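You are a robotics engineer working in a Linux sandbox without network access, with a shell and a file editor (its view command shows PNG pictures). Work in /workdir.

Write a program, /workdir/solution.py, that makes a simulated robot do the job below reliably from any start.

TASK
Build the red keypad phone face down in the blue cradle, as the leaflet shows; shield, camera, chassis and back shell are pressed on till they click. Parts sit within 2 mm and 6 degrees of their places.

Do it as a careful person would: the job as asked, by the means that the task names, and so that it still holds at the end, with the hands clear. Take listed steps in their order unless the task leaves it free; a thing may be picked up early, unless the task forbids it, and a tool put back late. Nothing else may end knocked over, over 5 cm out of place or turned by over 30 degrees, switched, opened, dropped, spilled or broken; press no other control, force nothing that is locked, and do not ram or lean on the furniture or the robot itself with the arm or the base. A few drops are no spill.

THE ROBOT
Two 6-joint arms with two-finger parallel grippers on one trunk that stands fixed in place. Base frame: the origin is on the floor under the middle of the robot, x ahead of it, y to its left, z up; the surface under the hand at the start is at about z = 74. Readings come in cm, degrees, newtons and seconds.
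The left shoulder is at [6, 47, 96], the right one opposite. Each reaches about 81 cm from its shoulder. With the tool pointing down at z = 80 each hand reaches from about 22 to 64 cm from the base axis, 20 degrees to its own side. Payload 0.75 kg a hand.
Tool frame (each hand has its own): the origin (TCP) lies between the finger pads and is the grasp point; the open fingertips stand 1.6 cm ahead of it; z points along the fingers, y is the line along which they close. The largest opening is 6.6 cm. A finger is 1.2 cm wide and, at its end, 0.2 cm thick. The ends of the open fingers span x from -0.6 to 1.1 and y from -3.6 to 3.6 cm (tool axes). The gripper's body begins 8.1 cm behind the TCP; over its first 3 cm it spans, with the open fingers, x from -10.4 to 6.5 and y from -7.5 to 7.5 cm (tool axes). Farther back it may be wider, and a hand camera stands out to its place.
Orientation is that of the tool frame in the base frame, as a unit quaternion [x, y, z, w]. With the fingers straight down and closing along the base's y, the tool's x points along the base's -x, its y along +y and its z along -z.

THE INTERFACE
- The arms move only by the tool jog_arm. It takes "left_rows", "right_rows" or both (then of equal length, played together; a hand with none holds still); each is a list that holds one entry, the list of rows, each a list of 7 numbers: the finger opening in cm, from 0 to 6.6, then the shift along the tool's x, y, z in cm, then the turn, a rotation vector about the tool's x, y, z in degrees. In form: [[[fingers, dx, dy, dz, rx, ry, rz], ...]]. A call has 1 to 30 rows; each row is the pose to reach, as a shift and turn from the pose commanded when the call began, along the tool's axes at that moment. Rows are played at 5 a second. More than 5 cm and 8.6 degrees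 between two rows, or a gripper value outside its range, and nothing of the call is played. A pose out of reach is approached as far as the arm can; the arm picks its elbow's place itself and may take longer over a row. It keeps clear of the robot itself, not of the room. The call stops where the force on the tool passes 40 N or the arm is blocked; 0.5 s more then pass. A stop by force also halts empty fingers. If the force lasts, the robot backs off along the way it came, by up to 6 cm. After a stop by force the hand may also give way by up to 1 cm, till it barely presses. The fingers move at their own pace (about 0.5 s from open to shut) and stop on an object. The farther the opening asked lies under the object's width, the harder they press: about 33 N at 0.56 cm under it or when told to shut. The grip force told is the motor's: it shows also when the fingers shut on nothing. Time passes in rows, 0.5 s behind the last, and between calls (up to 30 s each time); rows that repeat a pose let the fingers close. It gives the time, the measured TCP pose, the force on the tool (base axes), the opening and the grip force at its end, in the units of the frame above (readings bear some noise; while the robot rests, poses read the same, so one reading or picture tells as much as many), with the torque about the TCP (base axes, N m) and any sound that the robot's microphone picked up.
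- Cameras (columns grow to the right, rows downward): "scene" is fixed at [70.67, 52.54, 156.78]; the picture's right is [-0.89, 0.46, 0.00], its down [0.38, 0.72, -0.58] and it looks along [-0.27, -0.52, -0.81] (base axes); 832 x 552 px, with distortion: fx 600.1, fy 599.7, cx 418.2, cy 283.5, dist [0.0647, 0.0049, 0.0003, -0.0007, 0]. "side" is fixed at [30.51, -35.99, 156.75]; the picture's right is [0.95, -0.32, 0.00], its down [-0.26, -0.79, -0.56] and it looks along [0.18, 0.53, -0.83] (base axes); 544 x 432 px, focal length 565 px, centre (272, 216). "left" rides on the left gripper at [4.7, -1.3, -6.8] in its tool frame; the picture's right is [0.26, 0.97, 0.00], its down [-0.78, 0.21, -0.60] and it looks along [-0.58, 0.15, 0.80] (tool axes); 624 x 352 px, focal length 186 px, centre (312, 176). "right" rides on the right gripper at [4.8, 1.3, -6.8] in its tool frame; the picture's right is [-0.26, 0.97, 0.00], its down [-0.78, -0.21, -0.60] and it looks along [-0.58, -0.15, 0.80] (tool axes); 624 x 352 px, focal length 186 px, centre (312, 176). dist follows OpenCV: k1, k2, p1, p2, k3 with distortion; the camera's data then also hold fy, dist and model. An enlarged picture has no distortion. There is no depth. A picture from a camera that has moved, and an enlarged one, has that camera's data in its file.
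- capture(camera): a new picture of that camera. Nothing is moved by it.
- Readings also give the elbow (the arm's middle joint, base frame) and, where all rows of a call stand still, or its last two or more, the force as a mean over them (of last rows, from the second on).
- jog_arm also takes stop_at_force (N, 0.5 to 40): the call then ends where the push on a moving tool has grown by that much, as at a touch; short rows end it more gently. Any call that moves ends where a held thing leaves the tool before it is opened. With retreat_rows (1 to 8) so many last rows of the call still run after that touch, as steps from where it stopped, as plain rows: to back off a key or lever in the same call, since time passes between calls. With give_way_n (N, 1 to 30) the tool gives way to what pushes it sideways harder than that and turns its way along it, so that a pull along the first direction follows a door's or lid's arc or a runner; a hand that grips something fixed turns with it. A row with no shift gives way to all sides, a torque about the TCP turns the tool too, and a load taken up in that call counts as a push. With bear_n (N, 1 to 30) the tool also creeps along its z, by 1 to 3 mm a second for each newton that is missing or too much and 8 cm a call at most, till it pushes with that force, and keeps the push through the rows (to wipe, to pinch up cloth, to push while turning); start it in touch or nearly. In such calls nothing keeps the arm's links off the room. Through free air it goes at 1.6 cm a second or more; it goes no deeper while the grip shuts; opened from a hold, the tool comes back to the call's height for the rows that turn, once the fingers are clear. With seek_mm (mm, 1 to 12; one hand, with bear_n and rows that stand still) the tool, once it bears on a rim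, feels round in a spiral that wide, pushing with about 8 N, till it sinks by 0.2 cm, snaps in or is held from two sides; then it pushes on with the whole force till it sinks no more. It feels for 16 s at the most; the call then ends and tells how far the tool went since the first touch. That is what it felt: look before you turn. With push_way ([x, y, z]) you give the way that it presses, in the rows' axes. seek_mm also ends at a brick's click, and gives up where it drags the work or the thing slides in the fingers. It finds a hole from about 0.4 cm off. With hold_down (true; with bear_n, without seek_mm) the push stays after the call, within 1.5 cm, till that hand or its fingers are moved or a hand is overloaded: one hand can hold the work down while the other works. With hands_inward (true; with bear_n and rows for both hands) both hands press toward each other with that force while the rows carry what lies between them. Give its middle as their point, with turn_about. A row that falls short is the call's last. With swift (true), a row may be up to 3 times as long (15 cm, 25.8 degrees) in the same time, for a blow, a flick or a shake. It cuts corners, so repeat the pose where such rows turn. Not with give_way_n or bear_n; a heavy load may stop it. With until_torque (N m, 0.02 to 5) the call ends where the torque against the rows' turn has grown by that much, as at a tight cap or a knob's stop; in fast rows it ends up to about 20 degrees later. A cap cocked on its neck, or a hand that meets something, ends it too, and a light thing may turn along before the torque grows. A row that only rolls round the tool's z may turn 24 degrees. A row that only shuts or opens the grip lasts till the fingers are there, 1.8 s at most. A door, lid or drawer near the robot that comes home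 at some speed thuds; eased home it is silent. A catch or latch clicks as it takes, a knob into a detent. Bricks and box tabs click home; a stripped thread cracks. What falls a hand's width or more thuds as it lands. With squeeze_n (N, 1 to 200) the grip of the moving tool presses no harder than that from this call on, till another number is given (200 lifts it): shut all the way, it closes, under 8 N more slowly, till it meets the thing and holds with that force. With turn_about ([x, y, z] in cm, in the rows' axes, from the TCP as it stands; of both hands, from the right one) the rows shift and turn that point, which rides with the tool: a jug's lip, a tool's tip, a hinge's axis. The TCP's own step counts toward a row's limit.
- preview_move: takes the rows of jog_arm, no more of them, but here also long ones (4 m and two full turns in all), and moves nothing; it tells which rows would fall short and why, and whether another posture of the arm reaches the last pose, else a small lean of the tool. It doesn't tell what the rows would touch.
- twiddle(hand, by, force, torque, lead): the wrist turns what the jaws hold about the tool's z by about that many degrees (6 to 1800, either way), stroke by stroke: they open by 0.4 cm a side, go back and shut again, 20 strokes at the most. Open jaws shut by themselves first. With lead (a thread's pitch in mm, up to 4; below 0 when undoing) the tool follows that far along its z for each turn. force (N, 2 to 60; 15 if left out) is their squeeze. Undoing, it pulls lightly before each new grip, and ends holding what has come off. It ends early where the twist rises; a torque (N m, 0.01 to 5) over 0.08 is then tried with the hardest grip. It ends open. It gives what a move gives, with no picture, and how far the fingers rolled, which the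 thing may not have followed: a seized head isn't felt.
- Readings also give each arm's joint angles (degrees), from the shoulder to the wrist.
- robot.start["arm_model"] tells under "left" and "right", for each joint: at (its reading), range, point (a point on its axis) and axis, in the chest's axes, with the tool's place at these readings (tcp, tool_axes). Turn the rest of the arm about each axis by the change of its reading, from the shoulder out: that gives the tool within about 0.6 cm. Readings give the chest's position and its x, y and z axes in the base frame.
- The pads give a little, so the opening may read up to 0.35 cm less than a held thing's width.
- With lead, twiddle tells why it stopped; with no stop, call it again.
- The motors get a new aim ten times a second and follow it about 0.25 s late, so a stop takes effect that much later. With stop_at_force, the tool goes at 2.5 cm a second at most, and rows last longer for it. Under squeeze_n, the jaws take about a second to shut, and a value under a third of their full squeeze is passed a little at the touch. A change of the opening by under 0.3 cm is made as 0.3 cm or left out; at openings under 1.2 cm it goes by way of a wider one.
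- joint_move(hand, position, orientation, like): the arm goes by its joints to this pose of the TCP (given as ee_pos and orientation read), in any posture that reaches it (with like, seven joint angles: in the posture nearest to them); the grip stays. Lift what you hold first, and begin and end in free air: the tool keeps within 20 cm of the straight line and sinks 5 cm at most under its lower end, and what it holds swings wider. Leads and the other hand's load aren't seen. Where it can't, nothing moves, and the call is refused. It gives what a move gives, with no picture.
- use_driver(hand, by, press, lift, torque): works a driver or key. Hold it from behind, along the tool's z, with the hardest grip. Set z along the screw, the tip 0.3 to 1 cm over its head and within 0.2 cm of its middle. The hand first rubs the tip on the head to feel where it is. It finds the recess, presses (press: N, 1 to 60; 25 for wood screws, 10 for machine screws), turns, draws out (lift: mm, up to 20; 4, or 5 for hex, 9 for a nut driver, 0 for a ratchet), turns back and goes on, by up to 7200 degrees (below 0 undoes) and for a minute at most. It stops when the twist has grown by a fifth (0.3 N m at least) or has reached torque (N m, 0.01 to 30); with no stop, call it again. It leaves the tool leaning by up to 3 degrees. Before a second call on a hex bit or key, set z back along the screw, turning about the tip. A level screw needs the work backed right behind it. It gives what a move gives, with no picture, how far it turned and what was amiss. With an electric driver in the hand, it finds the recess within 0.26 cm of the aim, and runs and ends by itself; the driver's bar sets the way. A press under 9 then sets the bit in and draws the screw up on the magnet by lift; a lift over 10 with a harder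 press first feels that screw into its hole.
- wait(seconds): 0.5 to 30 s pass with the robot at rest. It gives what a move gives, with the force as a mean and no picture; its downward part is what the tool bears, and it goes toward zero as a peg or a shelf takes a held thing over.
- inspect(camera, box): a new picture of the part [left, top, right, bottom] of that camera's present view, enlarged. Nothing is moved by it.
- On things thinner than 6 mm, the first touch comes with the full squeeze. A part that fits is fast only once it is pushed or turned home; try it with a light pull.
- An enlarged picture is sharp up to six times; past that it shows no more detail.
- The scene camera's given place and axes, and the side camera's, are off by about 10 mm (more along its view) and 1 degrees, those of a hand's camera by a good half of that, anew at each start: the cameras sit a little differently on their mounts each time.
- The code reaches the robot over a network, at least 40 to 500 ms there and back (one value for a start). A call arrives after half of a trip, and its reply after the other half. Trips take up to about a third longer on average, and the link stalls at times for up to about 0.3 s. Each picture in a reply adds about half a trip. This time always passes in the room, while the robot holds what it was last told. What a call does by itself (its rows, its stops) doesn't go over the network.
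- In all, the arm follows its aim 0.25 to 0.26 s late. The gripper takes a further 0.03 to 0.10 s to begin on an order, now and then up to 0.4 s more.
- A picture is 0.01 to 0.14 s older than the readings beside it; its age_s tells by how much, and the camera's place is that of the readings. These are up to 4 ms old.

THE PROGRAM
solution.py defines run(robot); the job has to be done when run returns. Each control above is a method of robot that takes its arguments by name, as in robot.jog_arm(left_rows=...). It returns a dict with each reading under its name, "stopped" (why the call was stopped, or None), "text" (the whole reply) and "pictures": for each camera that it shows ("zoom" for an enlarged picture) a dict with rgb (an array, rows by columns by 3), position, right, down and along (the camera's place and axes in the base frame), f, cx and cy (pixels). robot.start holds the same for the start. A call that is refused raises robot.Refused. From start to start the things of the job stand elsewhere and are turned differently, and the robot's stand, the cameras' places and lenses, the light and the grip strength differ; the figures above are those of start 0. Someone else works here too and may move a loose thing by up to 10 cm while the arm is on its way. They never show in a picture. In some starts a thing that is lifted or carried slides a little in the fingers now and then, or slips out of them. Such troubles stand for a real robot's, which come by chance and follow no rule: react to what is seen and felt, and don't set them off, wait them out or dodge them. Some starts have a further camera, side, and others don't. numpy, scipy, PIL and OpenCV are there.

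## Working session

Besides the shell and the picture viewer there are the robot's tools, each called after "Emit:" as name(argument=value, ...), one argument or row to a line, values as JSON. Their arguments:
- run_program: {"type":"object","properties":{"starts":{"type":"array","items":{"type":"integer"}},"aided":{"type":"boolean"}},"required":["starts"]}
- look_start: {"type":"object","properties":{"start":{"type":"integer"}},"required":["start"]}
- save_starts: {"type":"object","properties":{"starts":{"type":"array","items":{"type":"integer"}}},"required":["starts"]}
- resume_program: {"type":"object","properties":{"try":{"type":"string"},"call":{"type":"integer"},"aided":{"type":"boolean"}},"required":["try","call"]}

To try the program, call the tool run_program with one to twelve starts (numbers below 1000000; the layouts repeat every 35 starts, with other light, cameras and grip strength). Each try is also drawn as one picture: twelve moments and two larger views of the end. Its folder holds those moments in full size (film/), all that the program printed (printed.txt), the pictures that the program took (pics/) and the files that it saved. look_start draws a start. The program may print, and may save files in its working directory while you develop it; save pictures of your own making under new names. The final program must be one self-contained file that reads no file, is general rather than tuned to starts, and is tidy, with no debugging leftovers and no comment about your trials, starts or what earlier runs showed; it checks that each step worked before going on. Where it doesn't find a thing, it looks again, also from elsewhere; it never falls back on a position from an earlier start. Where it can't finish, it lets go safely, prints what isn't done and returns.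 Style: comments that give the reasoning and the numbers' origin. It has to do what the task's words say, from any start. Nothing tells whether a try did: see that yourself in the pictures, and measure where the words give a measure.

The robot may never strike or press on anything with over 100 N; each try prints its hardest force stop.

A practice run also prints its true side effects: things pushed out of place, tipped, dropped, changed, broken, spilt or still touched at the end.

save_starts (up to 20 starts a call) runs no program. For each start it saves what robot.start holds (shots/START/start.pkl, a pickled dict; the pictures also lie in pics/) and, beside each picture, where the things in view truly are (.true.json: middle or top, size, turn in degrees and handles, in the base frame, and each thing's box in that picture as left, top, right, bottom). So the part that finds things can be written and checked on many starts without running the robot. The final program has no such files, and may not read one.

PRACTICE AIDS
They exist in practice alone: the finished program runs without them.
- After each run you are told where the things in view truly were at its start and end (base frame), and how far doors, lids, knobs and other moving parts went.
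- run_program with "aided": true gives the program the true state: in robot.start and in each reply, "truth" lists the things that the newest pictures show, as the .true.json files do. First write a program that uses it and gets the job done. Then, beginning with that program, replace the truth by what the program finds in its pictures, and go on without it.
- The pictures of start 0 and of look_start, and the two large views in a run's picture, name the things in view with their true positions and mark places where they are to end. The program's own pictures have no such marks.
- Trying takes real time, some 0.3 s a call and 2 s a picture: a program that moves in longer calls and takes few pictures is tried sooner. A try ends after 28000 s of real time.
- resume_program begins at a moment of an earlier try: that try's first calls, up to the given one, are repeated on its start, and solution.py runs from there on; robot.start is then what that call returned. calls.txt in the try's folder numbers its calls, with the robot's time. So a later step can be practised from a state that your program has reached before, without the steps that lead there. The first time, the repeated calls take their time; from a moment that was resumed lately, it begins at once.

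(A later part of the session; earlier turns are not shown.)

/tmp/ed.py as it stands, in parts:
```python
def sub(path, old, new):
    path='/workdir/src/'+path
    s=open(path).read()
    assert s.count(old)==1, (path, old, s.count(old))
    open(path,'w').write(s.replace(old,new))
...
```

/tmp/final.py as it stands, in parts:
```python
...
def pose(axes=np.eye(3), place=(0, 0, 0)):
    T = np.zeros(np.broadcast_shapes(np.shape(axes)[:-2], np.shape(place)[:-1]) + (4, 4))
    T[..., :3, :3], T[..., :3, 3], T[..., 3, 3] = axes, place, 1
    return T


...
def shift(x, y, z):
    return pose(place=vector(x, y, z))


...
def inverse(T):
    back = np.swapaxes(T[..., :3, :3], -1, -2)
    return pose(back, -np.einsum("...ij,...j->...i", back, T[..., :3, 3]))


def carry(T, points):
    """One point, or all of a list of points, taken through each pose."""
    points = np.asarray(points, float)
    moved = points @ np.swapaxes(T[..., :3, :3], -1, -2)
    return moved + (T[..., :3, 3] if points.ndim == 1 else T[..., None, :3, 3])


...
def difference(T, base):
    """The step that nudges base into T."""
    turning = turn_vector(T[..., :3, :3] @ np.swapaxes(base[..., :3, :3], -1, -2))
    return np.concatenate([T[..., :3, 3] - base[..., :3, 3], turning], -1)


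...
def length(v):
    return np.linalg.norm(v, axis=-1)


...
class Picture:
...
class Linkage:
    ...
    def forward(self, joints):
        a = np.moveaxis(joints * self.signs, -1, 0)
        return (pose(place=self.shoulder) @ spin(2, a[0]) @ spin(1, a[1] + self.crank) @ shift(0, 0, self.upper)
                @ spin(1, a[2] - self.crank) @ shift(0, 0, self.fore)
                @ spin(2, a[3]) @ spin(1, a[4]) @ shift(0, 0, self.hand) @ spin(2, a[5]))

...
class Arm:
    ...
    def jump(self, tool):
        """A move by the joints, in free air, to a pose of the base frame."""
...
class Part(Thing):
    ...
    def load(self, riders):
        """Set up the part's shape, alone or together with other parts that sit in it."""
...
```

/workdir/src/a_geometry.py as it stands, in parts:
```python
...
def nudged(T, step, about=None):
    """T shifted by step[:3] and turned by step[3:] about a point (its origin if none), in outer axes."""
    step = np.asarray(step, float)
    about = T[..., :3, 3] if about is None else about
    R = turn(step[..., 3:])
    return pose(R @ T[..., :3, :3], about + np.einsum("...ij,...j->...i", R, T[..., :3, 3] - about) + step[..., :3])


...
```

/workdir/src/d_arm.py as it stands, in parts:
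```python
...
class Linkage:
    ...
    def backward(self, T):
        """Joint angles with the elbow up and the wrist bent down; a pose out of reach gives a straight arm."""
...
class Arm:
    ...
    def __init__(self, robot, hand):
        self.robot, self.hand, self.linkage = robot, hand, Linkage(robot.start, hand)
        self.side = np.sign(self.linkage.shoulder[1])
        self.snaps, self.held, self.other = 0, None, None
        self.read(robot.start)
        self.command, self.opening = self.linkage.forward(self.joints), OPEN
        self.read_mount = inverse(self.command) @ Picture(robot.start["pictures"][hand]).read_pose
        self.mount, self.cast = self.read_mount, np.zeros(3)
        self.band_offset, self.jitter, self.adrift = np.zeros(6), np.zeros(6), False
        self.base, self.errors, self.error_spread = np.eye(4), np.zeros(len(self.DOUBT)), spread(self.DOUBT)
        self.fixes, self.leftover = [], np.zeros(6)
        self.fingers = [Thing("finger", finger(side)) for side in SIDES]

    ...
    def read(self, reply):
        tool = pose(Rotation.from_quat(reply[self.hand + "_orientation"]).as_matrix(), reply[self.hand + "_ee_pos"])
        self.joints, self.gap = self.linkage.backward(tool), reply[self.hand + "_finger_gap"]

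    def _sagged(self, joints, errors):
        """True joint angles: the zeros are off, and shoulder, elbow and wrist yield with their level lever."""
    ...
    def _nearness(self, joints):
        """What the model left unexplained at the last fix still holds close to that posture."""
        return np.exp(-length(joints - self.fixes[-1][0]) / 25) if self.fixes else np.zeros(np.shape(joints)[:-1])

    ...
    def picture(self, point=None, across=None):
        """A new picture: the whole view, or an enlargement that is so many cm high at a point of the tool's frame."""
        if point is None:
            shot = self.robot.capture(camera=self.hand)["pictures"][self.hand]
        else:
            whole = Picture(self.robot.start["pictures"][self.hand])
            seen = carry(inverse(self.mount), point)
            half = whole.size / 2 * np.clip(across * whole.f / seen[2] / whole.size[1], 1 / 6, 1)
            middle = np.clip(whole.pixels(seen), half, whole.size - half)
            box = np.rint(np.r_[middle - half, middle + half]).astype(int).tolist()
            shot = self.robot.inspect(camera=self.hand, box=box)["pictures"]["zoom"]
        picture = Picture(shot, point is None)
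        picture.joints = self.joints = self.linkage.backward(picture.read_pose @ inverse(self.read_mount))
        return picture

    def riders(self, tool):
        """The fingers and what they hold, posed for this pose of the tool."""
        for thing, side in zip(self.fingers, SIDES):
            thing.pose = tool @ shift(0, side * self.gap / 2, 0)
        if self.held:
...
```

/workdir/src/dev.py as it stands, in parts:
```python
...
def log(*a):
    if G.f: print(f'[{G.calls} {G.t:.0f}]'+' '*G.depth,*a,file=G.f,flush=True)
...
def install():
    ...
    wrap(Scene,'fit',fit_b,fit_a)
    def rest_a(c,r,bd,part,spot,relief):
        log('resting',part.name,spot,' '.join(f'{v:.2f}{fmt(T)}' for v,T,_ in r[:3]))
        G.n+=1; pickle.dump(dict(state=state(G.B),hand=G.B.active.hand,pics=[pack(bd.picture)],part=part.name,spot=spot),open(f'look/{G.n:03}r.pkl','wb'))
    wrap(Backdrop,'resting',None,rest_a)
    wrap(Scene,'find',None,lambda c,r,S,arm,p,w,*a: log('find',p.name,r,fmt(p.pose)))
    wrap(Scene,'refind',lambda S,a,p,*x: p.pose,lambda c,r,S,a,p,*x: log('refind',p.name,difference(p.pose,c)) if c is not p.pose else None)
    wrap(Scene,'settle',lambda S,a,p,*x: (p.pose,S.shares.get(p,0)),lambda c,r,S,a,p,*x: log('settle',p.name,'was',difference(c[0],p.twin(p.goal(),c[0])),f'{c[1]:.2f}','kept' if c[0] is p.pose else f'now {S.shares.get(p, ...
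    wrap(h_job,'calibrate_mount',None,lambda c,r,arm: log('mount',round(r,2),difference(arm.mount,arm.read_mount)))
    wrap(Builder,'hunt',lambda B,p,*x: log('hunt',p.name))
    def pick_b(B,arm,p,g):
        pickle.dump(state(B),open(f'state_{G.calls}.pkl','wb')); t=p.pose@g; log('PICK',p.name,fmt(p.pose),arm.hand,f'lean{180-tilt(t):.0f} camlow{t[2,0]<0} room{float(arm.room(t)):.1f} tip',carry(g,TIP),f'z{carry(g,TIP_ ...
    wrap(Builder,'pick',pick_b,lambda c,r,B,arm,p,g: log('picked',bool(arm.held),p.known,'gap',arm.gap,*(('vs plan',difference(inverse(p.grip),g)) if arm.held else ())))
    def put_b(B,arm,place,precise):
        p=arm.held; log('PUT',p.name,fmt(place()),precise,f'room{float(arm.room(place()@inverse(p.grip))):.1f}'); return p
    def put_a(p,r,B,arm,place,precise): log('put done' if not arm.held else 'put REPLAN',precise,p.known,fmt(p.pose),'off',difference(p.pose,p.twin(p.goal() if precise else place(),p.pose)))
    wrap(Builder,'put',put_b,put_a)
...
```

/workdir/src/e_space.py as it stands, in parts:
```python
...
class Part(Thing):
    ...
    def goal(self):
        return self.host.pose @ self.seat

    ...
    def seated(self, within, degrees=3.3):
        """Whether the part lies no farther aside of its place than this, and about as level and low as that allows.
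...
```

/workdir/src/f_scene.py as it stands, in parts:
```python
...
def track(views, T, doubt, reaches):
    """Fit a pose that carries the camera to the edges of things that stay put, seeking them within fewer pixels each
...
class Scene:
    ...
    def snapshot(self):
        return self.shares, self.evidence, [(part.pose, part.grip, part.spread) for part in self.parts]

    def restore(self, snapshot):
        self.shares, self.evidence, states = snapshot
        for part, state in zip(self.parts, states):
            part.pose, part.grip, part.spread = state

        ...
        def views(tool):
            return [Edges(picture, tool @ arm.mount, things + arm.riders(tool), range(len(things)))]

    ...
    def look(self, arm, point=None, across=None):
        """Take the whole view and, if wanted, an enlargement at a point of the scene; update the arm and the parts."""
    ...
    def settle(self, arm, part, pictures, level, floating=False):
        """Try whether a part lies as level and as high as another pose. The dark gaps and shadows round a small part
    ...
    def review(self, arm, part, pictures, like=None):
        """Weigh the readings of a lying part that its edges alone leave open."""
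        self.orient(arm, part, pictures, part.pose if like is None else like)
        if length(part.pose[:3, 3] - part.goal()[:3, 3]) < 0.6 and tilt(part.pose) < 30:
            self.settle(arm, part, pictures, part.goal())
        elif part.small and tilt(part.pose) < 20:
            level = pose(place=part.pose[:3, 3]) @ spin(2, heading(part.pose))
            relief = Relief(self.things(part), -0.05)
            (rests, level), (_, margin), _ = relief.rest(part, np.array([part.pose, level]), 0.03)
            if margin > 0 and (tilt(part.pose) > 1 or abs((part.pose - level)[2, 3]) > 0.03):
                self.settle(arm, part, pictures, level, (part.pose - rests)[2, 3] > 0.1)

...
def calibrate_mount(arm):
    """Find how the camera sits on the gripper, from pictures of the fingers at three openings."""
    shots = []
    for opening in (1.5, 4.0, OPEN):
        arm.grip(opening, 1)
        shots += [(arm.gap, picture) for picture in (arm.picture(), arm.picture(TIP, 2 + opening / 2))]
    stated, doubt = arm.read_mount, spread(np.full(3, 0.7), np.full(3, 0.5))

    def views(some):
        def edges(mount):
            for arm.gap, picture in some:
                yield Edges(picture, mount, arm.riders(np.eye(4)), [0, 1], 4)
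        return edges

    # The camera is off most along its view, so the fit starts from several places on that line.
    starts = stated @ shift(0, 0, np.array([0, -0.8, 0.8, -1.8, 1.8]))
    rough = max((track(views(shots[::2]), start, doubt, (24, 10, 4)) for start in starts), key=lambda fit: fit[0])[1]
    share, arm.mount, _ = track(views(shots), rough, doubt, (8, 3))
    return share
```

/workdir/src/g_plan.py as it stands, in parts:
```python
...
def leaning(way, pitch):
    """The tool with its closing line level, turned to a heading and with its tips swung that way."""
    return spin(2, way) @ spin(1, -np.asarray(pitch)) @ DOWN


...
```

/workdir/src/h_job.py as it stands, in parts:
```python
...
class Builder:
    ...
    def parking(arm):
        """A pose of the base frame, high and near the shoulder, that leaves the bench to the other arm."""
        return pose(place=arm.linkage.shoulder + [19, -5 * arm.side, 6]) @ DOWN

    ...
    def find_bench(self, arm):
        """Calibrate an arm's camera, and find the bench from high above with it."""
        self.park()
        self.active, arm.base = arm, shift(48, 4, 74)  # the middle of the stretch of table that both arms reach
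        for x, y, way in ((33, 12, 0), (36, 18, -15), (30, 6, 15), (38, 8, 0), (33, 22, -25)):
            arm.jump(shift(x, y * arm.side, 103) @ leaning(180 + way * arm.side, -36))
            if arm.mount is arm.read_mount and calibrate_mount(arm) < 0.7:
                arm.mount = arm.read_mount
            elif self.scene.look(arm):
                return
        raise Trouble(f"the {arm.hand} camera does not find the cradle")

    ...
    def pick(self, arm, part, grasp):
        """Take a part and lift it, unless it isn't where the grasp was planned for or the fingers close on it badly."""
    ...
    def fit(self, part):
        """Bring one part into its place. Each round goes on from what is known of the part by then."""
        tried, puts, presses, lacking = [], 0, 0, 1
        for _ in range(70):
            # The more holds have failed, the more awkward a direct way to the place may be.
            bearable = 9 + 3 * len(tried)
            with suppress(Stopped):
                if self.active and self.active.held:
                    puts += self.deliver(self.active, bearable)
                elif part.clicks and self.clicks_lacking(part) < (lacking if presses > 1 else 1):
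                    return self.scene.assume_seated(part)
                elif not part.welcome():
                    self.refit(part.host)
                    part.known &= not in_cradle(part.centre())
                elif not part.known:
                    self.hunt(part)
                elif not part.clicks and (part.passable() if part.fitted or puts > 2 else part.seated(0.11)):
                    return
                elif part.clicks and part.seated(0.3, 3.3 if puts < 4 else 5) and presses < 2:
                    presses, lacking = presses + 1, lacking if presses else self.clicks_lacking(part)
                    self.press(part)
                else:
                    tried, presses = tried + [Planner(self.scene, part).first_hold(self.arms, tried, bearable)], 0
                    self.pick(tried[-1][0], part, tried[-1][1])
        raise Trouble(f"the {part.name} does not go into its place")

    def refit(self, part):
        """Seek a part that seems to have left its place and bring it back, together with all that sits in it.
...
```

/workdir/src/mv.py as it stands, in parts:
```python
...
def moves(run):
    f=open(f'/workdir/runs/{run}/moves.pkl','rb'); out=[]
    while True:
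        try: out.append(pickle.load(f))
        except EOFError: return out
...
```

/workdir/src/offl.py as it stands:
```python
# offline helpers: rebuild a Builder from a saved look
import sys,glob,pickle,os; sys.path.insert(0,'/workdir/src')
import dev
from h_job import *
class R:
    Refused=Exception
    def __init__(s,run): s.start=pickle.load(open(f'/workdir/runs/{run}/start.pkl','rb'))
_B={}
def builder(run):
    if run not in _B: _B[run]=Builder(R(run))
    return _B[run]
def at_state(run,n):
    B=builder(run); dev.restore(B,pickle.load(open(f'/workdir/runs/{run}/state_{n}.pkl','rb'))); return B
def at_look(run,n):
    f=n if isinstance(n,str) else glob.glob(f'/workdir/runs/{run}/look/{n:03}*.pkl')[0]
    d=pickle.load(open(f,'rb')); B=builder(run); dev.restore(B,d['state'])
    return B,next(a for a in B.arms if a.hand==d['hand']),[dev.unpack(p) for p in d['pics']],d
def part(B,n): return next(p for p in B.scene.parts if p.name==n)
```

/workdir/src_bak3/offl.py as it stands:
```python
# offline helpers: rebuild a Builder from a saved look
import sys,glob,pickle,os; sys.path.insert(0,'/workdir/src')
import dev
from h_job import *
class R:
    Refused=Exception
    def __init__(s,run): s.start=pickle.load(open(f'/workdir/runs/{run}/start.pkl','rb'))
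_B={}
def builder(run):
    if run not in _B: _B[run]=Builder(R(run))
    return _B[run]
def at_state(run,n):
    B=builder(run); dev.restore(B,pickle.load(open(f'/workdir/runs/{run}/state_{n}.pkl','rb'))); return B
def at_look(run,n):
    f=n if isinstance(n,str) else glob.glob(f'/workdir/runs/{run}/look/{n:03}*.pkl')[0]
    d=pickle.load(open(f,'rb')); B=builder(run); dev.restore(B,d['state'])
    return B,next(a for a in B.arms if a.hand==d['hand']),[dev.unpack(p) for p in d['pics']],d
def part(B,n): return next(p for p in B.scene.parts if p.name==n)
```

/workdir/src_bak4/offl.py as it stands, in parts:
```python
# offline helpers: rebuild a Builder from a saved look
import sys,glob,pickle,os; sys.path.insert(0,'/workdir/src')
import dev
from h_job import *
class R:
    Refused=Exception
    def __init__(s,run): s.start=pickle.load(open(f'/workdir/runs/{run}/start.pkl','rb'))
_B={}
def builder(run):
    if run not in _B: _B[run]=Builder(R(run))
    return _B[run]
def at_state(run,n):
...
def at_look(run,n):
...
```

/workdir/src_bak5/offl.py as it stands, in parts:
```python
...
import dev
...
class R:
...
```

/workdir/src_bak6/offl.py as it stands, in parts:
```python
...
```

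```bash
cd /workdir; cat > solution.py <<'EOF'
import sys; sys.path.insert(0,'/workdir/src')
import pickle
from h_job import *
def strip(r):
    r=dict(r); r['pictures']={k:{a:b for a,b in v.items() if a!='rgb'} for k,v in r.get('pictures',{}).items()}; return r
def run(robot):
    B=Builder(robot); out=[('start',strip(robot.start))]
    for arm in B.arms[::-1]:
        for T in (B.parking(arm), shift(33,12*arm.side,103)@leaning(180,-36), shift(45,8*arm.side,90)@leaning(180,20), shift(40,20*arm.side,90)@leaning(90,10), shift(45,25*arm.side,90)@leaning(0,10), B.parking(arm)):
            arm.jump(T)
            out.append((arm.hand,'wait',strip(robot.wait(seconds=3))))
            out.append((arm.hand,'cap',strip(robot.capture(camera=arm.hand))))
            out.append((arm.hand,'wait',strip(robot.wait(seconds=0.5))))
            out.append((arm.hand,'ins',strip(robot.inspect(camera=arm.hand,box=[200,100,400,213]))))
    pickle.dump(out,open('out.pkl','wb'))
    print(list(out[2][2].keys()), out[2][2]['text'][:300])
EOF
```

```text
(no output)
```

Emit:
run_program(
  starts=[47,48],
)

```text
start 47: the program ran to its end; ended at 95 s after 60 calls; force stops 0; side effects: none; picture: runs/042_start47/film.png
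truly, at the start (base frame, cm): front housing middle [58.3, 11.9, 75.6], turned -87.0 degrees; display module middle [45.5, 28.8, 75.3], turned -90.0 degrees; rubber keypad middle [45.5, 12.0, 75.4], turned -90.0 degrees; earpiece capsule middle [51.8, 27.9, 74.6], turned -103.0 degrees; blue microphone middle [48.3, -17.2, 74.6], turned -76.0 degrees; green main board middle [58.0, -8.0, 75.3], turned -90.0 degrees; brass buzzer motor middle [45.4, -4.9, 74.6], turned -99.0 degrees; round loudspeaker middle [56.8, 27.0, 74.7], turned -83.0 degrees; white torch lamp middle [46.5, 19.4, 74.7], turned -87.0 degrees; yellow battery middle [45.5, -22.2, 75.4], turned -90.0 degrees; processor shield middle [45.5, -11.3, 75.3], turned -90.0 degrees; camera module middle [55.1, -22.7, 74.9], turned -115.0 degrees; grey chassis middle [58.0, 21.0, 75.7], turned -90.0 degrees; red back shell middle [58.0, -17.0, 75.5], turned -90.0 degrees; stage clip middle [45.3, -36.0, 75.8], turned -90.0 degrees; teal back cover middle [48.8, 55.5, 76.3], turned -90.0 degrees
truly, at the end (base frame, cm): front housing middle [58.3, 11.9, 75.6], turned -87.0 degrees; display module middle [45.5, 28.8, 75.3], turned -90.0 degrees; rubber keypad middle [45.5, 12.0, 75.4], turned -90.0 degrees; earpiece capsule middle [51.8, 27.9, 74.6], turned -103.0 degrees; blue microphone middle [48.3, -17.2, 74.6], turned -76.0 degrees; green main board middle [58.0, -8.0, 75.3], turned -90.0 degrees; brass buzzer motor middle [45.4, -4.9, 74.6], turned -99.0 degrees; round loudspeaker middle [56.8, 27.0, 74.7], turned -83.0 degrees; white torch lamp middle [46.5, 19.4, 74.7], turned -87.0 degrees; yellow battery middle [45.5, -22.2, 75.4], turned -90.0 degrees; processor shield middle [45.5, -11.3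, 75.3], turned -90.0 degrees; camera module middle [55.1, -22.7, 74.9], turned -115.0 degrees; grey chassis middle [58.0, 21.0, 75.7], turned -90.0 degrees; red back shell middle [58.0, -17.0, 75.5], turned -90.0 degrees; stage clip middle [45.3, -41.5, 75.8], turned -90.0 degrees; stage clip middle [45.3, -36.0, 75.8], turned -90.0 degrees
['stopped', 'text', 'taken', 'pictures'] taken

start 48: the program ran to its end; ended at 78 s after 60 calls; force stops 0; side effects: none; picture: runs/042_start48/film.png
truly, at the start (base frame, cm): front housing middle [58.0, 12.0, 75.6], turned -90.0 degrees; display module middle [45.5, 28.8, 75.3], turned -90.0 degrees; rubber keypad middle [45.5, 12.0, 75.4], turned -90.0 degrees; earpiece capsule middle [51.6, 27.7, 74.6], turned -88.0 degrees; blue microphone middle [44.8, -15.0, 74.6], turned -96.0 degrees; green main board middle [58.0, -8.0, 75.3], turned -90.0 degrees; brass buzzer motor middle [45.5, -8.3, 74.6], turned -65.0 degrees; round loudspeaker middle [54.9, 26.7, 74.7], turned -85.0 degrees; white torch lamp middle [44.2, 21.8, 74.7], turned -100.0 degrees; yellow battery middle [45.5, -22.2, 75.4], turned -90.0 degrees; processor shield middle [48.9, -15.1, 74.6], turned -101.0 degrees; camera module middle [58.3, -25.1, 74.9], turned -83.0 degrees; grey chassis middle [58.0, 21.0, 75.7], turned -90.0 degrees; red back shell middle [58.0, -17.0, 75.5], turned -90.0 degrees; stage clip middle [45.3, -36.0, 75.8], turned -90.0 degrees
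truly, at the end (base frame, cm): front housing middle [58.0, 12.0, 75.6], turned -90.0 degrees; display module middle [45.5, 28.8, 75.3], turned -90.0 degrees; rubber keypad middle [45.5, 12.0, 75.4], turned -90.0 degrees; earpiece capsule middle [51.6, 27.7, 74.6], turned -88.0 degrees; blue microphone middle [44.8, -15.0, 74.6], turned -96.0 degrees; green main board middle [58.0, -8.0, 75.3], turned -90.0 degrees; brass buzzer motor middle [45.5, -8.3, 74.6], turned -65.0 degrees; round loudspeaker middle [54.9, 26.7, 74.7], turned -85.0 degrees; white torch lamp middle [44.2, 21.8, 74.7], turned -100.0 degrees; yellow battery middle [45.5, -22.2, 75.4], turned -90.0 degrees; processor shield middle [48.9, -15.1, 74.6], turned -101.0 degrees; camera module middle [58.3, -25.1, 74.9], turned -83.0 degrees; grey chassis middle [58.0, 21.0, 75.7], turned -90.0 degrees; red back shell middle [58.0, -17.0, 75.5], turned -90.0 degrees; stage clip middle [45.3, -41.5, 75.8], turned -90.0 degrees; stage clip middle [45.3, -36.0, 75.8], turned -90.0 degrees
['stopped', 'text', 'taken', 'pictures'] taken
```

```bash
cd /workdir; cat > /tmp/of.py <<'EOF'
from offl import *
np.set_printoptions(precision=3,suppress=True,linewidth=220)
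def cam(p): return pose(Rotation.from_matrix(np.c_[p['right'],p['down'],p['along']]).as_matrix(),p['position'])
def tool(r,h): return pose(Rotation.from_quat(r[h+'_orientation']).as_matrix(),r[h+'_ee_pos'])
for run in ('042_start47','042_start48'):
    out=pickle.load(open(f'runs/{run}/out.pkl','rb')); st=out[0][1]
    print(run, st['chest position'], st['chest axes'], st['left_ee_pos'], st['left_orientation'])
    print({k:v for k,v in out[2][2]['pictures'].items()})
    for h in ('right','left'):
        M0=inverse(tool(st,h))@cam(st['pictures'][h]); print(h,'start',M0[:3,3],Rotation.from_matrix(M0[:3,:3]).as_rotvec(degrees=True))
        L=[o for o in out[1:] if o[0]==h]
        for a,b in zip(L[::2],L[1::2]):
            T=tool(a[2],h); P=cam(list(b[2]['pictures'].values())[0]); M=inverse(T)@P
            print(' ',b[1],T[:3,3],'mount',M[:3,3],'dturn',difference(M,M0)[3:],'base',difference(P,T@M0),a[2]['chest position'])
EOF
./py /tmp/of.py
```

```text
042_start47 [-0.01, 0.0, 96.01] [[1.0, -0.0002, 0.0], [0.0002, 1.0, 0.0], [0.0, 0.0, 1.0]] [40.47, 24.78, 98.2] [0.001, 1.0, 0.003, -0.005]
{'right': {'position': array([ 20.49, -40.56, 108.56]), 'right': array([ 0.258,  0.966, -0.004]), 'down': array([ 0.783, -0.206,  0.587]), 'along': array([ 0.566, -0.154, -0.81 ]), 'f': 186.1, 'cx': 312.0, 'cy': 176.0, 'age_s': 0.051}}
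right start [ 4.712  1.281 -6.866] [-25.778 -33.397 100.846]
  cap [ 25.12 -41.88 101.64] mount [ 4.715  1.297 -6.867] dturn [-0.034  0.129 -0.07 ] base [-0.003  0.016  0.001  0.035  0.129  0.07 ] [-0.01, 0.0, 96.01]
  ins [ 25.09 -41.9  101.63] mount [ 4.719  1.307 -6.857] dturn [-0.022  0.044 -0.062] base [-0.007  0.026 -0.008  0.023  0.044  0.061] [-0.01, 0.0, 96.01]
  cap [ 32.9  -12.31 102.43] mount [ 4.864  1.222 -6.831] dturn [0.036 0.054 0.036] base [ 0.144  0.058  0.059  0.05  -0.054 -0.008] [-0.01, 0.0, 96.01]
  ins [ 32.91 -12.27 102.44] mount [ 4.856  1.216 -6.839] dturn [-0.032  0.077  0.001] base [ 0.133  0.064  0.061 -0.026 -0.077 -0.019] [-0.01, 0.0, 96.01]
  cap [ 32.91 -12.21 102.45] mount [ 4.839  1.222 -6.849] dturn [ 0.14   0.131 -0.   ] base [ 0.114  0.058  0.059  0.113 -0.131  0.082] [-0.01, 0.0, 96.01]
  ins [ 32.91 -12.19 102.46] mount [ 4.833  1.222 -6.841] dturn [ 0.158  0.145 -0.008] base [ 0.114  0.058  0.049  0.122 -0.145  0.1  ] [-0.01, 0.0, 96.01]
  cap [ 39.82 -20.06  89.73] mount [ 4.71   1.198 -6.864] dturn [-0.018  0.004  0.023] base [ 0.083  0.003 -0.002 -0.004  0.021 -0.02 ] [-0.01, 0.0, 96.01]
  ins [ 39.82 -20.07  89.7 ] mount [ 4.714  1.201 -6.861] dturn [ 0.106  0.018 -0.126] base [ 0.079 -0.    -0.006 -0.016 -0.126  0.107] [-0.01, 0.0, 96.01]
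  cap [ 44.57 -25.09  89.49] mount [ 4.701  1.293 -6.872] dturn [0.05  0.128 0.007] base [ 0.01   0.012  0.008 -0.049  0.128 -0.016] [-0.01, 0.0, 96.01]
  ins [ 44.6  -25.08  89.5 ] mount [ 4.703  1.283 -6.862] dturn [0.033 0.089 0.024] base [ 0.01   0.002 -0.002 -0.029  0.089 -0.029] [-0.01, 0.0, 96.01]
  cap [ 25.11 -41.96 101.63] mount [ 4.707  1.278 -6.903] dturn [-0.085  0.018  0.008] base [ 0.006 -0.002  0.037  0.085  0.018 -0.009] [-0.01, 0.0, 96.01]
  ins [ 25.09 -41.97 101.63] mount [ 4.709  1.269 -6.893] dturn [-0.088  0.039 -0.093] base [ 0.003 -0.011  0.027  0.089  0.039  0.092] [-0.01, 0.0, 96.01]
left start [ 4.714 -1.249 -6.661] [-31.23  -23.948  72.421]
  cap [ 25.11  41.87 101.61] mount [ 4.737 -1.223 -6.67 ] dturn [ 0.059 -0.052  0.017] base [-0.023  0.026  0.01  -0.059 -0.052 -0.016] [-0.01, 0.0, 96.01]
  ins [ 25.09  41.88 101.6 ] mount [ 4.737 -1.223 -6.67 ] dturn [ 0.047 -0.025  0.008] base [-0.023  0.026  0.01  -0.047 -0.025 -0.007] [-0.01, 0.0, 96.01]
  cap [ 32.88  12.3  102.47] mount [ 4.683 -1.319 -6.688] dturn [0.01  0.086 0.019] base [-0.042  0.07   0.005  0.02  -0.086 -0.011] [-0.01, 0.0, 96.01]
  ins [ 32.88  12.26 102.48] mount [ 4.696 -1.314 -6.682] dturn [0.073 0.001 0.049] base [-0.027  0.064  0.007  0.088  0.     0.003] [-0.01, 0.0, 96.01]
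  cap [ 32.9   12.24 102.48] mount [ 4.689 -1.278 -6.69 ] dturn [0.127 0.052 0.077] base [-0.038  0.029  0.01   0.149 -0.051  0.01 ] [-0.01, 0.0, 96.01]
  ins [ 32.9   12.23 102.48] mount [ 4.689 -1.268 -6.691] dturn [0.109 0.063 0.085] base [-0.038  0.019  0.01   0.139 -0.062 -0.007] [-0.01, 0.0, 96.01]
  cap [39.77 20.15 89.54] mount [ 4.732 -1.299 -6.657] dturn [0.015 0.019 0.023] base [ 0.05  -0.017 -0.008 -0.02  -0.01  -0.025] [-0.01, 0.0, 96.01]
  ins [39.8  20.14 89.54] mount [ 4.73  -1.289 -6.667] dturn [0.018 0.028 0.005] base [ 0.04  -0.017  0.002 -0.028 -0.016 -0.008] [-0.01, 0.0, 96.01]
  cap [44.62 25.08 88.25] mount [ 4.717 -1.234 -6.67 ] dturn [-0.076 -0.002  0.081] base [-0.004  0.015  0.009  0.086 -0.001 -0.069] [-0.01, 0.0, 96.01]
  ins [44.61 25.09 88.26] mount [ 4.717 -1.234 -6.67 ] dturn [-0.064 -0.026  0.084] base [-0.004  0.015  0.009  0.075 -0.025 -0.075] [-0.01, 0.0, 96.01]
  cap [ 25.13  41.92 101.61] mount [ 4.704 -1.22  -6.694] dturn [0.053 0.003 0.076] base [ 0.011  0.029  0.033 -0.055  0.003 -0.075] [-0.01, 0.0, 96.01]
  ins [ 25.1   41.93 101.6 ] mount [ 4.717 -1.234 -6.682] dturn [-0.066 -0.073  0.065] base [-0.002  0.015  0.021  0.065 -0.073 -0.066] [-0.01, 0.0, 96.01]
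042_start48 [-0.01, 0.0, 95.99] [[1.0, -0.0002, 0.0], [0.0002, 1.0, 0.0], [0.0, 0.0, 1.0]] [32.23, 14.72, 103.87] [0.002, 1.0, 0.004, -0.003]
{'right': {'position': array([ 20.32, -40.73, 108.58]), 'right': array([ 0.255,  0.967, -0.009]), 'down': array([ 0.788, -0.203,  0.581]), 'along': array([ 0.559, -0.155, -0.814]), 'f': 186.1, 'cx': 312.0, 'cy': 176.0, 'age_s': 0.037}}
right start [ 4.787  1.234 -6.903] [-25.584 -33.409 100.769]
  cap [ 24.94 -41.97 101.62] mount [ 4.758  1.212 -6.871] dturn [-0.123  0.042 -0.034] base [ 0.028 -0.022 -0.032  0.124  0.042  0.031] [-0.01, 0.0, 95.99]
  ins [ 24.93 -41.98 101.61] mount [ 4.758  1.212 -6.871] dturn [-0.119  0.041 -0.027] base [ 0.028 -0.022 -0.032  0.12   0.041  0.024] [-0.01, 0.0, 95.99]
  cap [ 32.88 -12.33 102.41] mount [ 4.764  1.323 -6.838] dturn [-0.056 -0.138  0.012] base [ 0.018 -0.09  -0.065 -0.037  0.138 -0.044] [-0.01, 0.0, 95.99]
  ins [ 32.88 -12.3  102.42] mount [ 4.764  1.333 -6.838] dturn [-0.019 -0.118  0.013] base [ 0.018 -0.1   -0.065 -0.007  0.118 -0.023] [-0.01, 0.0, 95.99]
  cap [ 32.9  -12.23 102.43] mount [ 4.782  1.327 -6.864] dturn [-0.043 -0.084 -0.025] base [ 0.017 -0.094 -0.033 -0.049  0.084 -0.006] [-0.01, 0.0, 95.99]
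  ins [ 32.9  -12.22 102.44] mount [ 4.782  1.327 -6.864] dturn [-0.024 -0.075 -0.028] base [ 0.017 -0.094 -0.033 -0.035  0.075  0.009] [-0.01, 0.0, 95.99]
  cap [ 39.81 -20.05  89.7 ] mount [ 4.771  1.293 -6.883] dturn [-0.177 -0.048 -0.008] base [-0.06   0.019 -0.016  0.047  0.173  0.037] [-0.01, 0.0, 95.99]
  ins [ 39.81 -20.06  89.68] mount [ 4.771  1.293 -6.883] dturn [-0.19  -0.044  0.007] base [-0.06   0.019 -0.016  0.043  0.189  0.024] [-0.01, 0.0, 95.99]
  cap [ 44.66 -25.13  89.46] mount [ 4.805  1.212 -6.88 ] dturn [-0.129 -0.09  -0.004] base [-0.014 -0.022 -0.025  0.127 -0.09   0.025] [-0.01, 0.0, 95.99]
  ins [ 44.67 -25.13  89.46] mount [ 4.806  1.212 -6.87 ] dturn [-0.134 -0.106 -0.001] base [-0.014 -0.022 -0.035  0.133 -0.105  0.022] [-0.01, 0.0, 95.99]
  cap [ 25.14 -41.96 101.64] mount [ 4.801  1.209 -6.86 ] dturn [-0.165 -0.019 -0.074] base [-0.015 -0.025 -0.042  0.166 -0.019  0.072] [-0.01, 0.0, 95.99]
  ins [ 25.12 -41.96 101.63] mount [ 4.791  1.199 -6.86 ] dturn [-0.16   0.004 -0.065] base [-0.005 -0.035 -0.042  0.161  0.004  0.064] [-0.01, 0.0, 95.99]
left start [ 4.735 -1.306 -6.662] [-31.07  -23.954  72.361]
  cap [ 25.    42.02 101.57] mount [ 4.737 -1.25  -6.664] dturn [-0.034  0.012  0.11 ] base [-0.002  0.055  0.002  0.032  0.013 -0.111] [-0.01, 0.0, 95.99]
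  ins [ 24.99  42.02 101.56] mount [ 4.737 -1.25  -6.664] dturn [-0.027  0.017  0.103] base [-0.002  0.055  0.002  0.025  0.018 -0.103] [-0.01, 0.0, 95.99]
  cap [ 32.84  12.34 102.4 ] mount [ 4.664 -1.219 -6.691] dturn [-0.033 -0.028  0.058] base [-0.073 -0.086 -0.019  0.006  0.029 -0.066] [-0.01, 0.0, 95.99]
  ins [ 32.85  12.32 102.42] mount [ 4.658 -1.219 -6.682] dturn [-0.075 -0.002  0.047] base [-0.073 -0.086 -0.029 -0.034  0.003 -0.081] [-0.01, 0.0, 95.99]
  cap [ 32.87  12.22 102.45] mount [ 4.664 -1.254 -6.681] dturn [-0.072 -0.054  0.071] base [-0.068 -0.052 -0.026 -0.019  0.054 -0.099] [-0.01, 0.0, 95.99]
  ins [ 32.88  12.21 102.46] mount [ 4.664 -1.244 -6.681] dturn [-0.094 -0.042  0.073] base [-0.068 -0.062 -0.026 -0.035  0.043 -0.113] [-0.01, 0.0, 95.99]
  cap [39.79 20.1  89.52] mount [ 4.751 -1.22  -6.661] dturn [-0.116 -0.091  0.105] base [-0.086 -0.015 -0.004  0.09   0.132 -0.083] [-0.01, 0.0, 95.99]
  ins [39.81 20.09 89.52] mount [ 4.739 -1.22  -6.669] dturn [-0.115 -0.083  0.092] base [-0.086 -0.005  0.006  0.082  0.129 -0.071] [-0.01, 0.0, 95.99]
  cap [44.59 25.14 88.23] mount [ 4.754 -1.281 -6.657] dturn [-0.112 -0.071  0.118] base [-0.018  0.025 -0.007  0.127 -0.069 -0.103] [-0.01, 0.0, 95.99]
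  ins [44.58 25.14 88.24] mount [ 4.751 -1.281 -6.657] dturn [-0.114 -0.085  0.006] base [-0.016  0.024 -0.007  0.114 -0.085  0.008] [-0.01, 0.0, 95.99]
  cap [ 25.12  42.02 101.58] mount [ 4.763 -1.291 -6.643] dturn [-0.1   -0.092  0.065] base [-0.029  0.015 -0.018  0.099 -0.091 -0.067] [-0.01, 0.0, 95.99]
  ins [ 25.11  42.03 101.58] mount [ 4.773 -1.3   -6.643] dturn [-0.101 -0.075  0.057] base [-0.039  0.005 -0.018  0.1   -0.074 -0.06 ] [-0.01, 0.0, 95.99]
```

```bash
cd /workdir; cat > /tmp/cr2.py <<'EOF'
from offl import *
import re,collections
np.set_printoptions(precision=3,suppress=True,linewidth=220)
R=collections.defaultdict(list)
for rd in sorted(glob.glob('runs/041*')):
    run=rd.split('/')[1]; M={}
    f=open(f'runs/{run}/moves.pkl','rb')
    while True:
        try: x=pickle.load(f); M[x['call']]=x
        except EOFError: break
    B=builder(run); A={a.hand:a for a in B.arms}; D=[]; seen=set()
    for l in open(f'runs/{run}/log.txt'):
        m=re.match(r'\[(\d+) .*fit#(\d+)',l)
        if not m or int(m[1]) in seen: continue
        c=int(m[1]); seen.add(c); mv=M.get(c-2)
        if not mv: continue
        d=pickle.load(open(f'runs/{run}/look/{int(m[2]):03}.pkl','rb')); a=A[d['hand']]
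        if mv['hand']!=d['hand'] or len(d['pics'])<2: continue
        T=a.linkage.forward(mv['after']); P=[p['read_pose']@inverse(a.read_mount) for p in d['pics']]
        tip=lambda X: carry(X,TIP)
        D.append((d['hand'],mv['why'],T,tip(P[0])-tip(T),tip(P[1])-tip(P[0])))
    for h,why,T,o,o2 in D:
        near=[x[3] for x in D if x[0]==h and length(difference(x[2],T)[3:])<25 and x[3] is not o]
        if len(near)>=6: R[why].append(np.r_[o-np.median(near,0),o2])
for k,v in R.items():
    v=np.array(v); print(k,len(v),'mean',v.mean(0),'sd',v.std(0),'mad',1.48*np.median(np.abs(v-np.median(v,0)),0))
EOF
./py /tmp/cr2.py
```

```text
follow 1473 mean [-0.    -0.    -0.     0.001 -0.     0.002] sd [0.026 0.027 0.035 0.013 0.012 0.023] mad [0.022 0.021 0.023 0.003 0.004 0.014]
edge 375 mean [-0.     0.002 -0.004  0.     0.    -0.003] sd [0.02  0.02  0.024 0.007 0.008 0.013] mad [0.017 0.019 0.018 0.001 0.001 0.   ]
```

```bash
cd /workdir; ./py - <<'EOF'
from ed import *
sub('d_arm.py','''        self.mount, self.cast = self.read_mount, np.zeros(3)
''','''        self.mount, self.calibrated, self.cast = self.read_mount, False, np.zeros(3)
''')
sub('d_arm.py','''        self.joints, self.gap = self.linkage.backward(tool), reply[self.hand + "_finger_gap"]
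''','''        self.joints, self.gap = self.linkage.backward(tool), reply[self.hand + "_finger_gap"]
        self.just_read = True
''')
sub('d_arm.py','''        picture = Picture(shot, point is None)
        picture.joints = self.joints''','''        picture = Picture(shot, point is None)
        # A picture's place tells how the arm has crept since the last move. It disagrees with the move's own reading
        # by up to 1 mm, depending on the posture, so the two are tied together anew after each move.
        if self.just_read:
            change = difference(inverse(self.linkage.forward(self.joints)) @ picture.read_pose, self.read_mount)
            self.read_mount = nudged(self.read_mount, (1 - 0.6 * self._nearness(self.joints)) * change)
            self.just_read = False
        picture.joints = self.joints''')
sub('f_scene.py','''    """Find how the camera sits on the gripper, from pictures of the fingers at three openings."""''','''    """Find how the camera sits on the gripper, from pictures of the fingers at three openings. False if it fails."""''')
sub('f_scene.py','''    share, arm.mount, _ = track(views(shots), rough, doubt, (8, 3))
    return share''','''    share, mount, _ = track(views(shots), rough, doubt, (8, 3))
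    if share > 0.7:
        arm.mount = mount
    return share > 0.7''')
sub('h_job.py','''            if arm.mount is arm.read_mount and calibrate_mount(arm) < 0.7:
                arm.mount = arm.read_mount
            elif self.scene.look(arm):
                return''','''            arm.calibrated = arm.calibrated or calibrate_mount(arm)
            if arm.calibrated and self.scene.look(arm):
                return''')
sub('h_job.py','''                    self.pick(tried[-1][0], part, tried[-1][1])
''','''                    self.pick(tried[-1][0], part, tried[-1][1])
                    # Holds that keep failing may rest on a wrong reading of how the part lies.
                    part.known &= bool(self.active.held or len(tried) % 2)
''')
sub('f_scene.py','''            self.settle(arm, part, pictures, part.goal())
''','''            before = self.snapshot()
            self.settle(arm, part, pictures, part.goal())
            # A large part that is beside its place rests on the rim or the pins, not on the floor.
            if not (part.small or part.seated(0.3, 5)):
                self.restore(before)
''')
sub('dev.py',"log('mount',round(r,2),","log('mount',r,")
EOF
grep -n "def difference" -A8 src/a_geometry.py; grep -n "def nudged" -A10 src/a_geometry.py; cat src/e_space.py | sed -n 1,110p
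```

```text
77:def difference(T, base):
78-    """The step that nudges base into T."""
79-    turning = turn_vector(T[..., :3, :3] @ np.swapaxes(base[..., :3, :3], -1, -2))
80-    return np.concatenate([T[..., :3, 3] - base[..., :3, 3], turning], -1)
81-
82-
83-def spread(*deviations):
84-    """The covariance of independent errors."""
85-    return np.diag(np.square(np.hstack(deviations).astype(float)))
69:def nudged(T, step, about=None):
70-    """T shifted by step[:3] and turned by step[3:] about a point (its origin if none), in outer axes."""
71-    step = np.asarray(step, float)
72-    about = T[..., :3, 3] if about is None else about
73-    R = turn(step[..., 3:])
74-    return pose(R @ T[..., :3, :3], about + np.einsum("...ij,...j->...i", R, T[..., :3, 3] - about) + step[..., :3])
75-
76-
77-def difference(T, base):
78-    """The step that nudges base into T."""
79-    turning = turn_vector(T[..., :3, :3] @ np.swapaxes(base[..., :3, :3], -1, -2))
from a_geometry import *
from b_models import *
from c_vision import *
from d_arm import *

# ------------------------------------------------------- parts and free space


class Part(Thing):
    """A part of the phone. seat is its place in the frame of its host; it looks the same every period degrees."""

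    def __init__(self, build, host, seat, period=360, clicks=False, hollow=False, body=None):
        x, y = STANDS[build.__name__][:2]
        self.name, self.pose, self.own_solids = build.__name__, shift(x, y, STAND), build()
        self.host, self.seat, self.period, self.clicks, self.hollow = host, shift(*seat), period, clicks, hollow
        self.body = body or self.own_solids[0]  # what the fingers may grip
        self.known, self.fitted, self.grip, self.spread = False, False, None, spread(np.ones(6))
        self.load([])
        self.small, self.covers = self.size[0] < 3, self.size[0] > 10

    def load(self, riders):
        """Set up the part's shape, alone or together with other parts that sit in it."""
        solids = [solid.moved(rider.seats()[self]) for rider in riders for solid in rider.solids]
        super().__init__(self.name, self.own_solids + solids, self.pose)
        self.hull = self.corners[ConvexHull(self.corners).vertices]
        self._sample_faces()
        # Points that may touch a support. A hollow part rests on its rim alone.
        step = max(0.15, self.size[0] / 60)
        outline = cv2.convexHull(self.corners[:, :2].astype(np.float32))[:, 0]
        rim = around(outline, step)
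        upper = self.solids[0].corners[:, 2].max()
        sole = self.points[(self.normals[:, 2] < -0.9) & (not self.hollow)]
        crown = self.points[self.points[:, 2] > upper - 0.01]
        self.feet = np.vstack([np.c_[rim, np.full(len(rim), z)] for z in (0, upper)] + [sole[::2], crown[::4]])

    def _sample_faces(self):
        """Evenly spread points on the outside, with paint and normal, found by rays from six sides."""
        step = np.sqrt(self.size[0] * self.size[1] / np.clip(25 * self.size[0] * self.size[1], 110, 300))
        found, alone = [], [Thing("", self.solids)]
        for axis in range(3):
            counts = [1 if k == axis else max(2, round(self.size[k] / step)) for k in range(3)]
            grid = lattice(*[(np.arange(n) + 0.5) / n - 0.5 for n in counts]) * self.size + self.middle
            area = np.prod(self.size) / self.size[axis] / len(grid)
            for side in SIDES:
                eye = self.middle + 1000 * side * np.eye(3)[axis]
                hits = Hits(alone, pose(place=eye), grid - eye)
                good = (hits.thing == 0) & (hits.normal[:, axis] * side > 0.7)
                points = eye + hits.depth[good, None] * (grid - eye)[good]
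                found.append((points, hits.normal[good], hits.paint[good], area / np.abs(hits.normal[good, axis])))
        # Small marks would fall between the points, so each gets one of its own.
        marks = [solid for solid in self.solids if solid.flat and solid.radius < min(0.6, self.size[0] / 8)]
        area = 0.02 * self.size[0] * self.size[1]
        found += [([mark.middle], [UP], [PAINT_NAMES.index(mark.paint)], [area]) for mark in marks]
        self.points, self.normals, self.paints, self.areas = map(np.concatenate, zip(*found))
        self.areas *= self.paints != PAINT_NAMES.index("glass")
        self.area = self.areas[self.normals[:, 2] > 0.7].sum()

    def twin(self, T, like):
        """Of the poses that look like T, the one turned least from another pose."""
        turned = heading(inverse(T) @ like)
        return T @ spin(2, np.round(turned / self.period) * self.period if self.period else turned)

    def goal(self):
        return self.host.pose @ self.seat

    def seats(self):
        """The part's place in the frame of its host, of that one's host, and so on."""
        outer = self.host.seats() if isinstance(self.host, Part) else {}
        return {self.host: self.seat} | {host: seat @ self.seat for host, seat in outer.items()}

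    def offset(self):
        return difference(self.pose, self.twin(self.goal(), self.pose))

    def seated(self, within, degrees=3.3):
        """Whether the part lies no farther aside of its place than this, and about as level and low as that allows.
        The pockets leave 0.5 mm all round, and a part that has caught on a wall lies at least twice as far aside.
        The smallest parts can lie turned by more than the task allows even in their pockets, hence the degrees."""
        off, radius, rise = self.offset(), self.size[:2].max() / 2, 0.7 * (within - 0.1)
        aside = length(off[:2]) + 0.7 * radius * abs(np.radians(off[5])) - 0.02 * self.small
        level = length(off[3:5]) < 0.7 + np.degrees(rise / radius) and abs(off[2]) < 0.1 + 1.5 * rise + 0.15 / radius
        return bool(aside < within and abs(off[5]) < degrees and level)

    def passable(self):
        """Whether the part lies within the task's 2 mm and 6 degrees, less what the measurement may be off."""
        return self.seated(0.22 if self.clicks else 0.16, 5)

    def welcome(self):
        """Whether the part's host lies in its own place, as far as is known."""
        return not isinstance(self.host, Part) or (self.host.known and self.host.seated(0.25, 5))

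    def offers(self):
        """Poses, relative to the goal, in which the part may be offered to its place, and the cost of each. A round
        part may have any heading. A small one may go in with one edge first, which lets the hand lean farther."""
        if not self.period:
            return spin(2, np.arange(0, 360, 20)), np.zeros(18)
        slants = [spin(axis, degrees) for axis in (0, 1) for degrees in (-9, -5, 5, 9) if self.size[0] < 1.5]
        slants = np.array([np.eye(4), *slants])
        return shift(0, 0, -carry(slants, self.corners)[..., 2].min(1)) @ slants, (tilt(slants) / 4) ** 2


def kit():
    """The bench, and the parts in the order of the leaflet."""
    cradle = Thing("bench", bench())
    front = Part(housing, cradle, (0, 0, 1.4), body=block(0, 0, 12.4, 5.4, 0, 0.35, "red", 0.7))
    # The board is too thin to be pinched off a flat top, so it is taken by its card holder.
    main = Part(board, front, (0, 0, 0.6), body=block(0.71, 0, 2.63, 1.82, 0.15, 0.44, "steel"))
    inner = Part(chassis, front, (0, 0, 0.35), clicks=True, hollow=True)
    return cradle, [
        front,
        Part(display, front, (2.0, 0, 0.135)),
```

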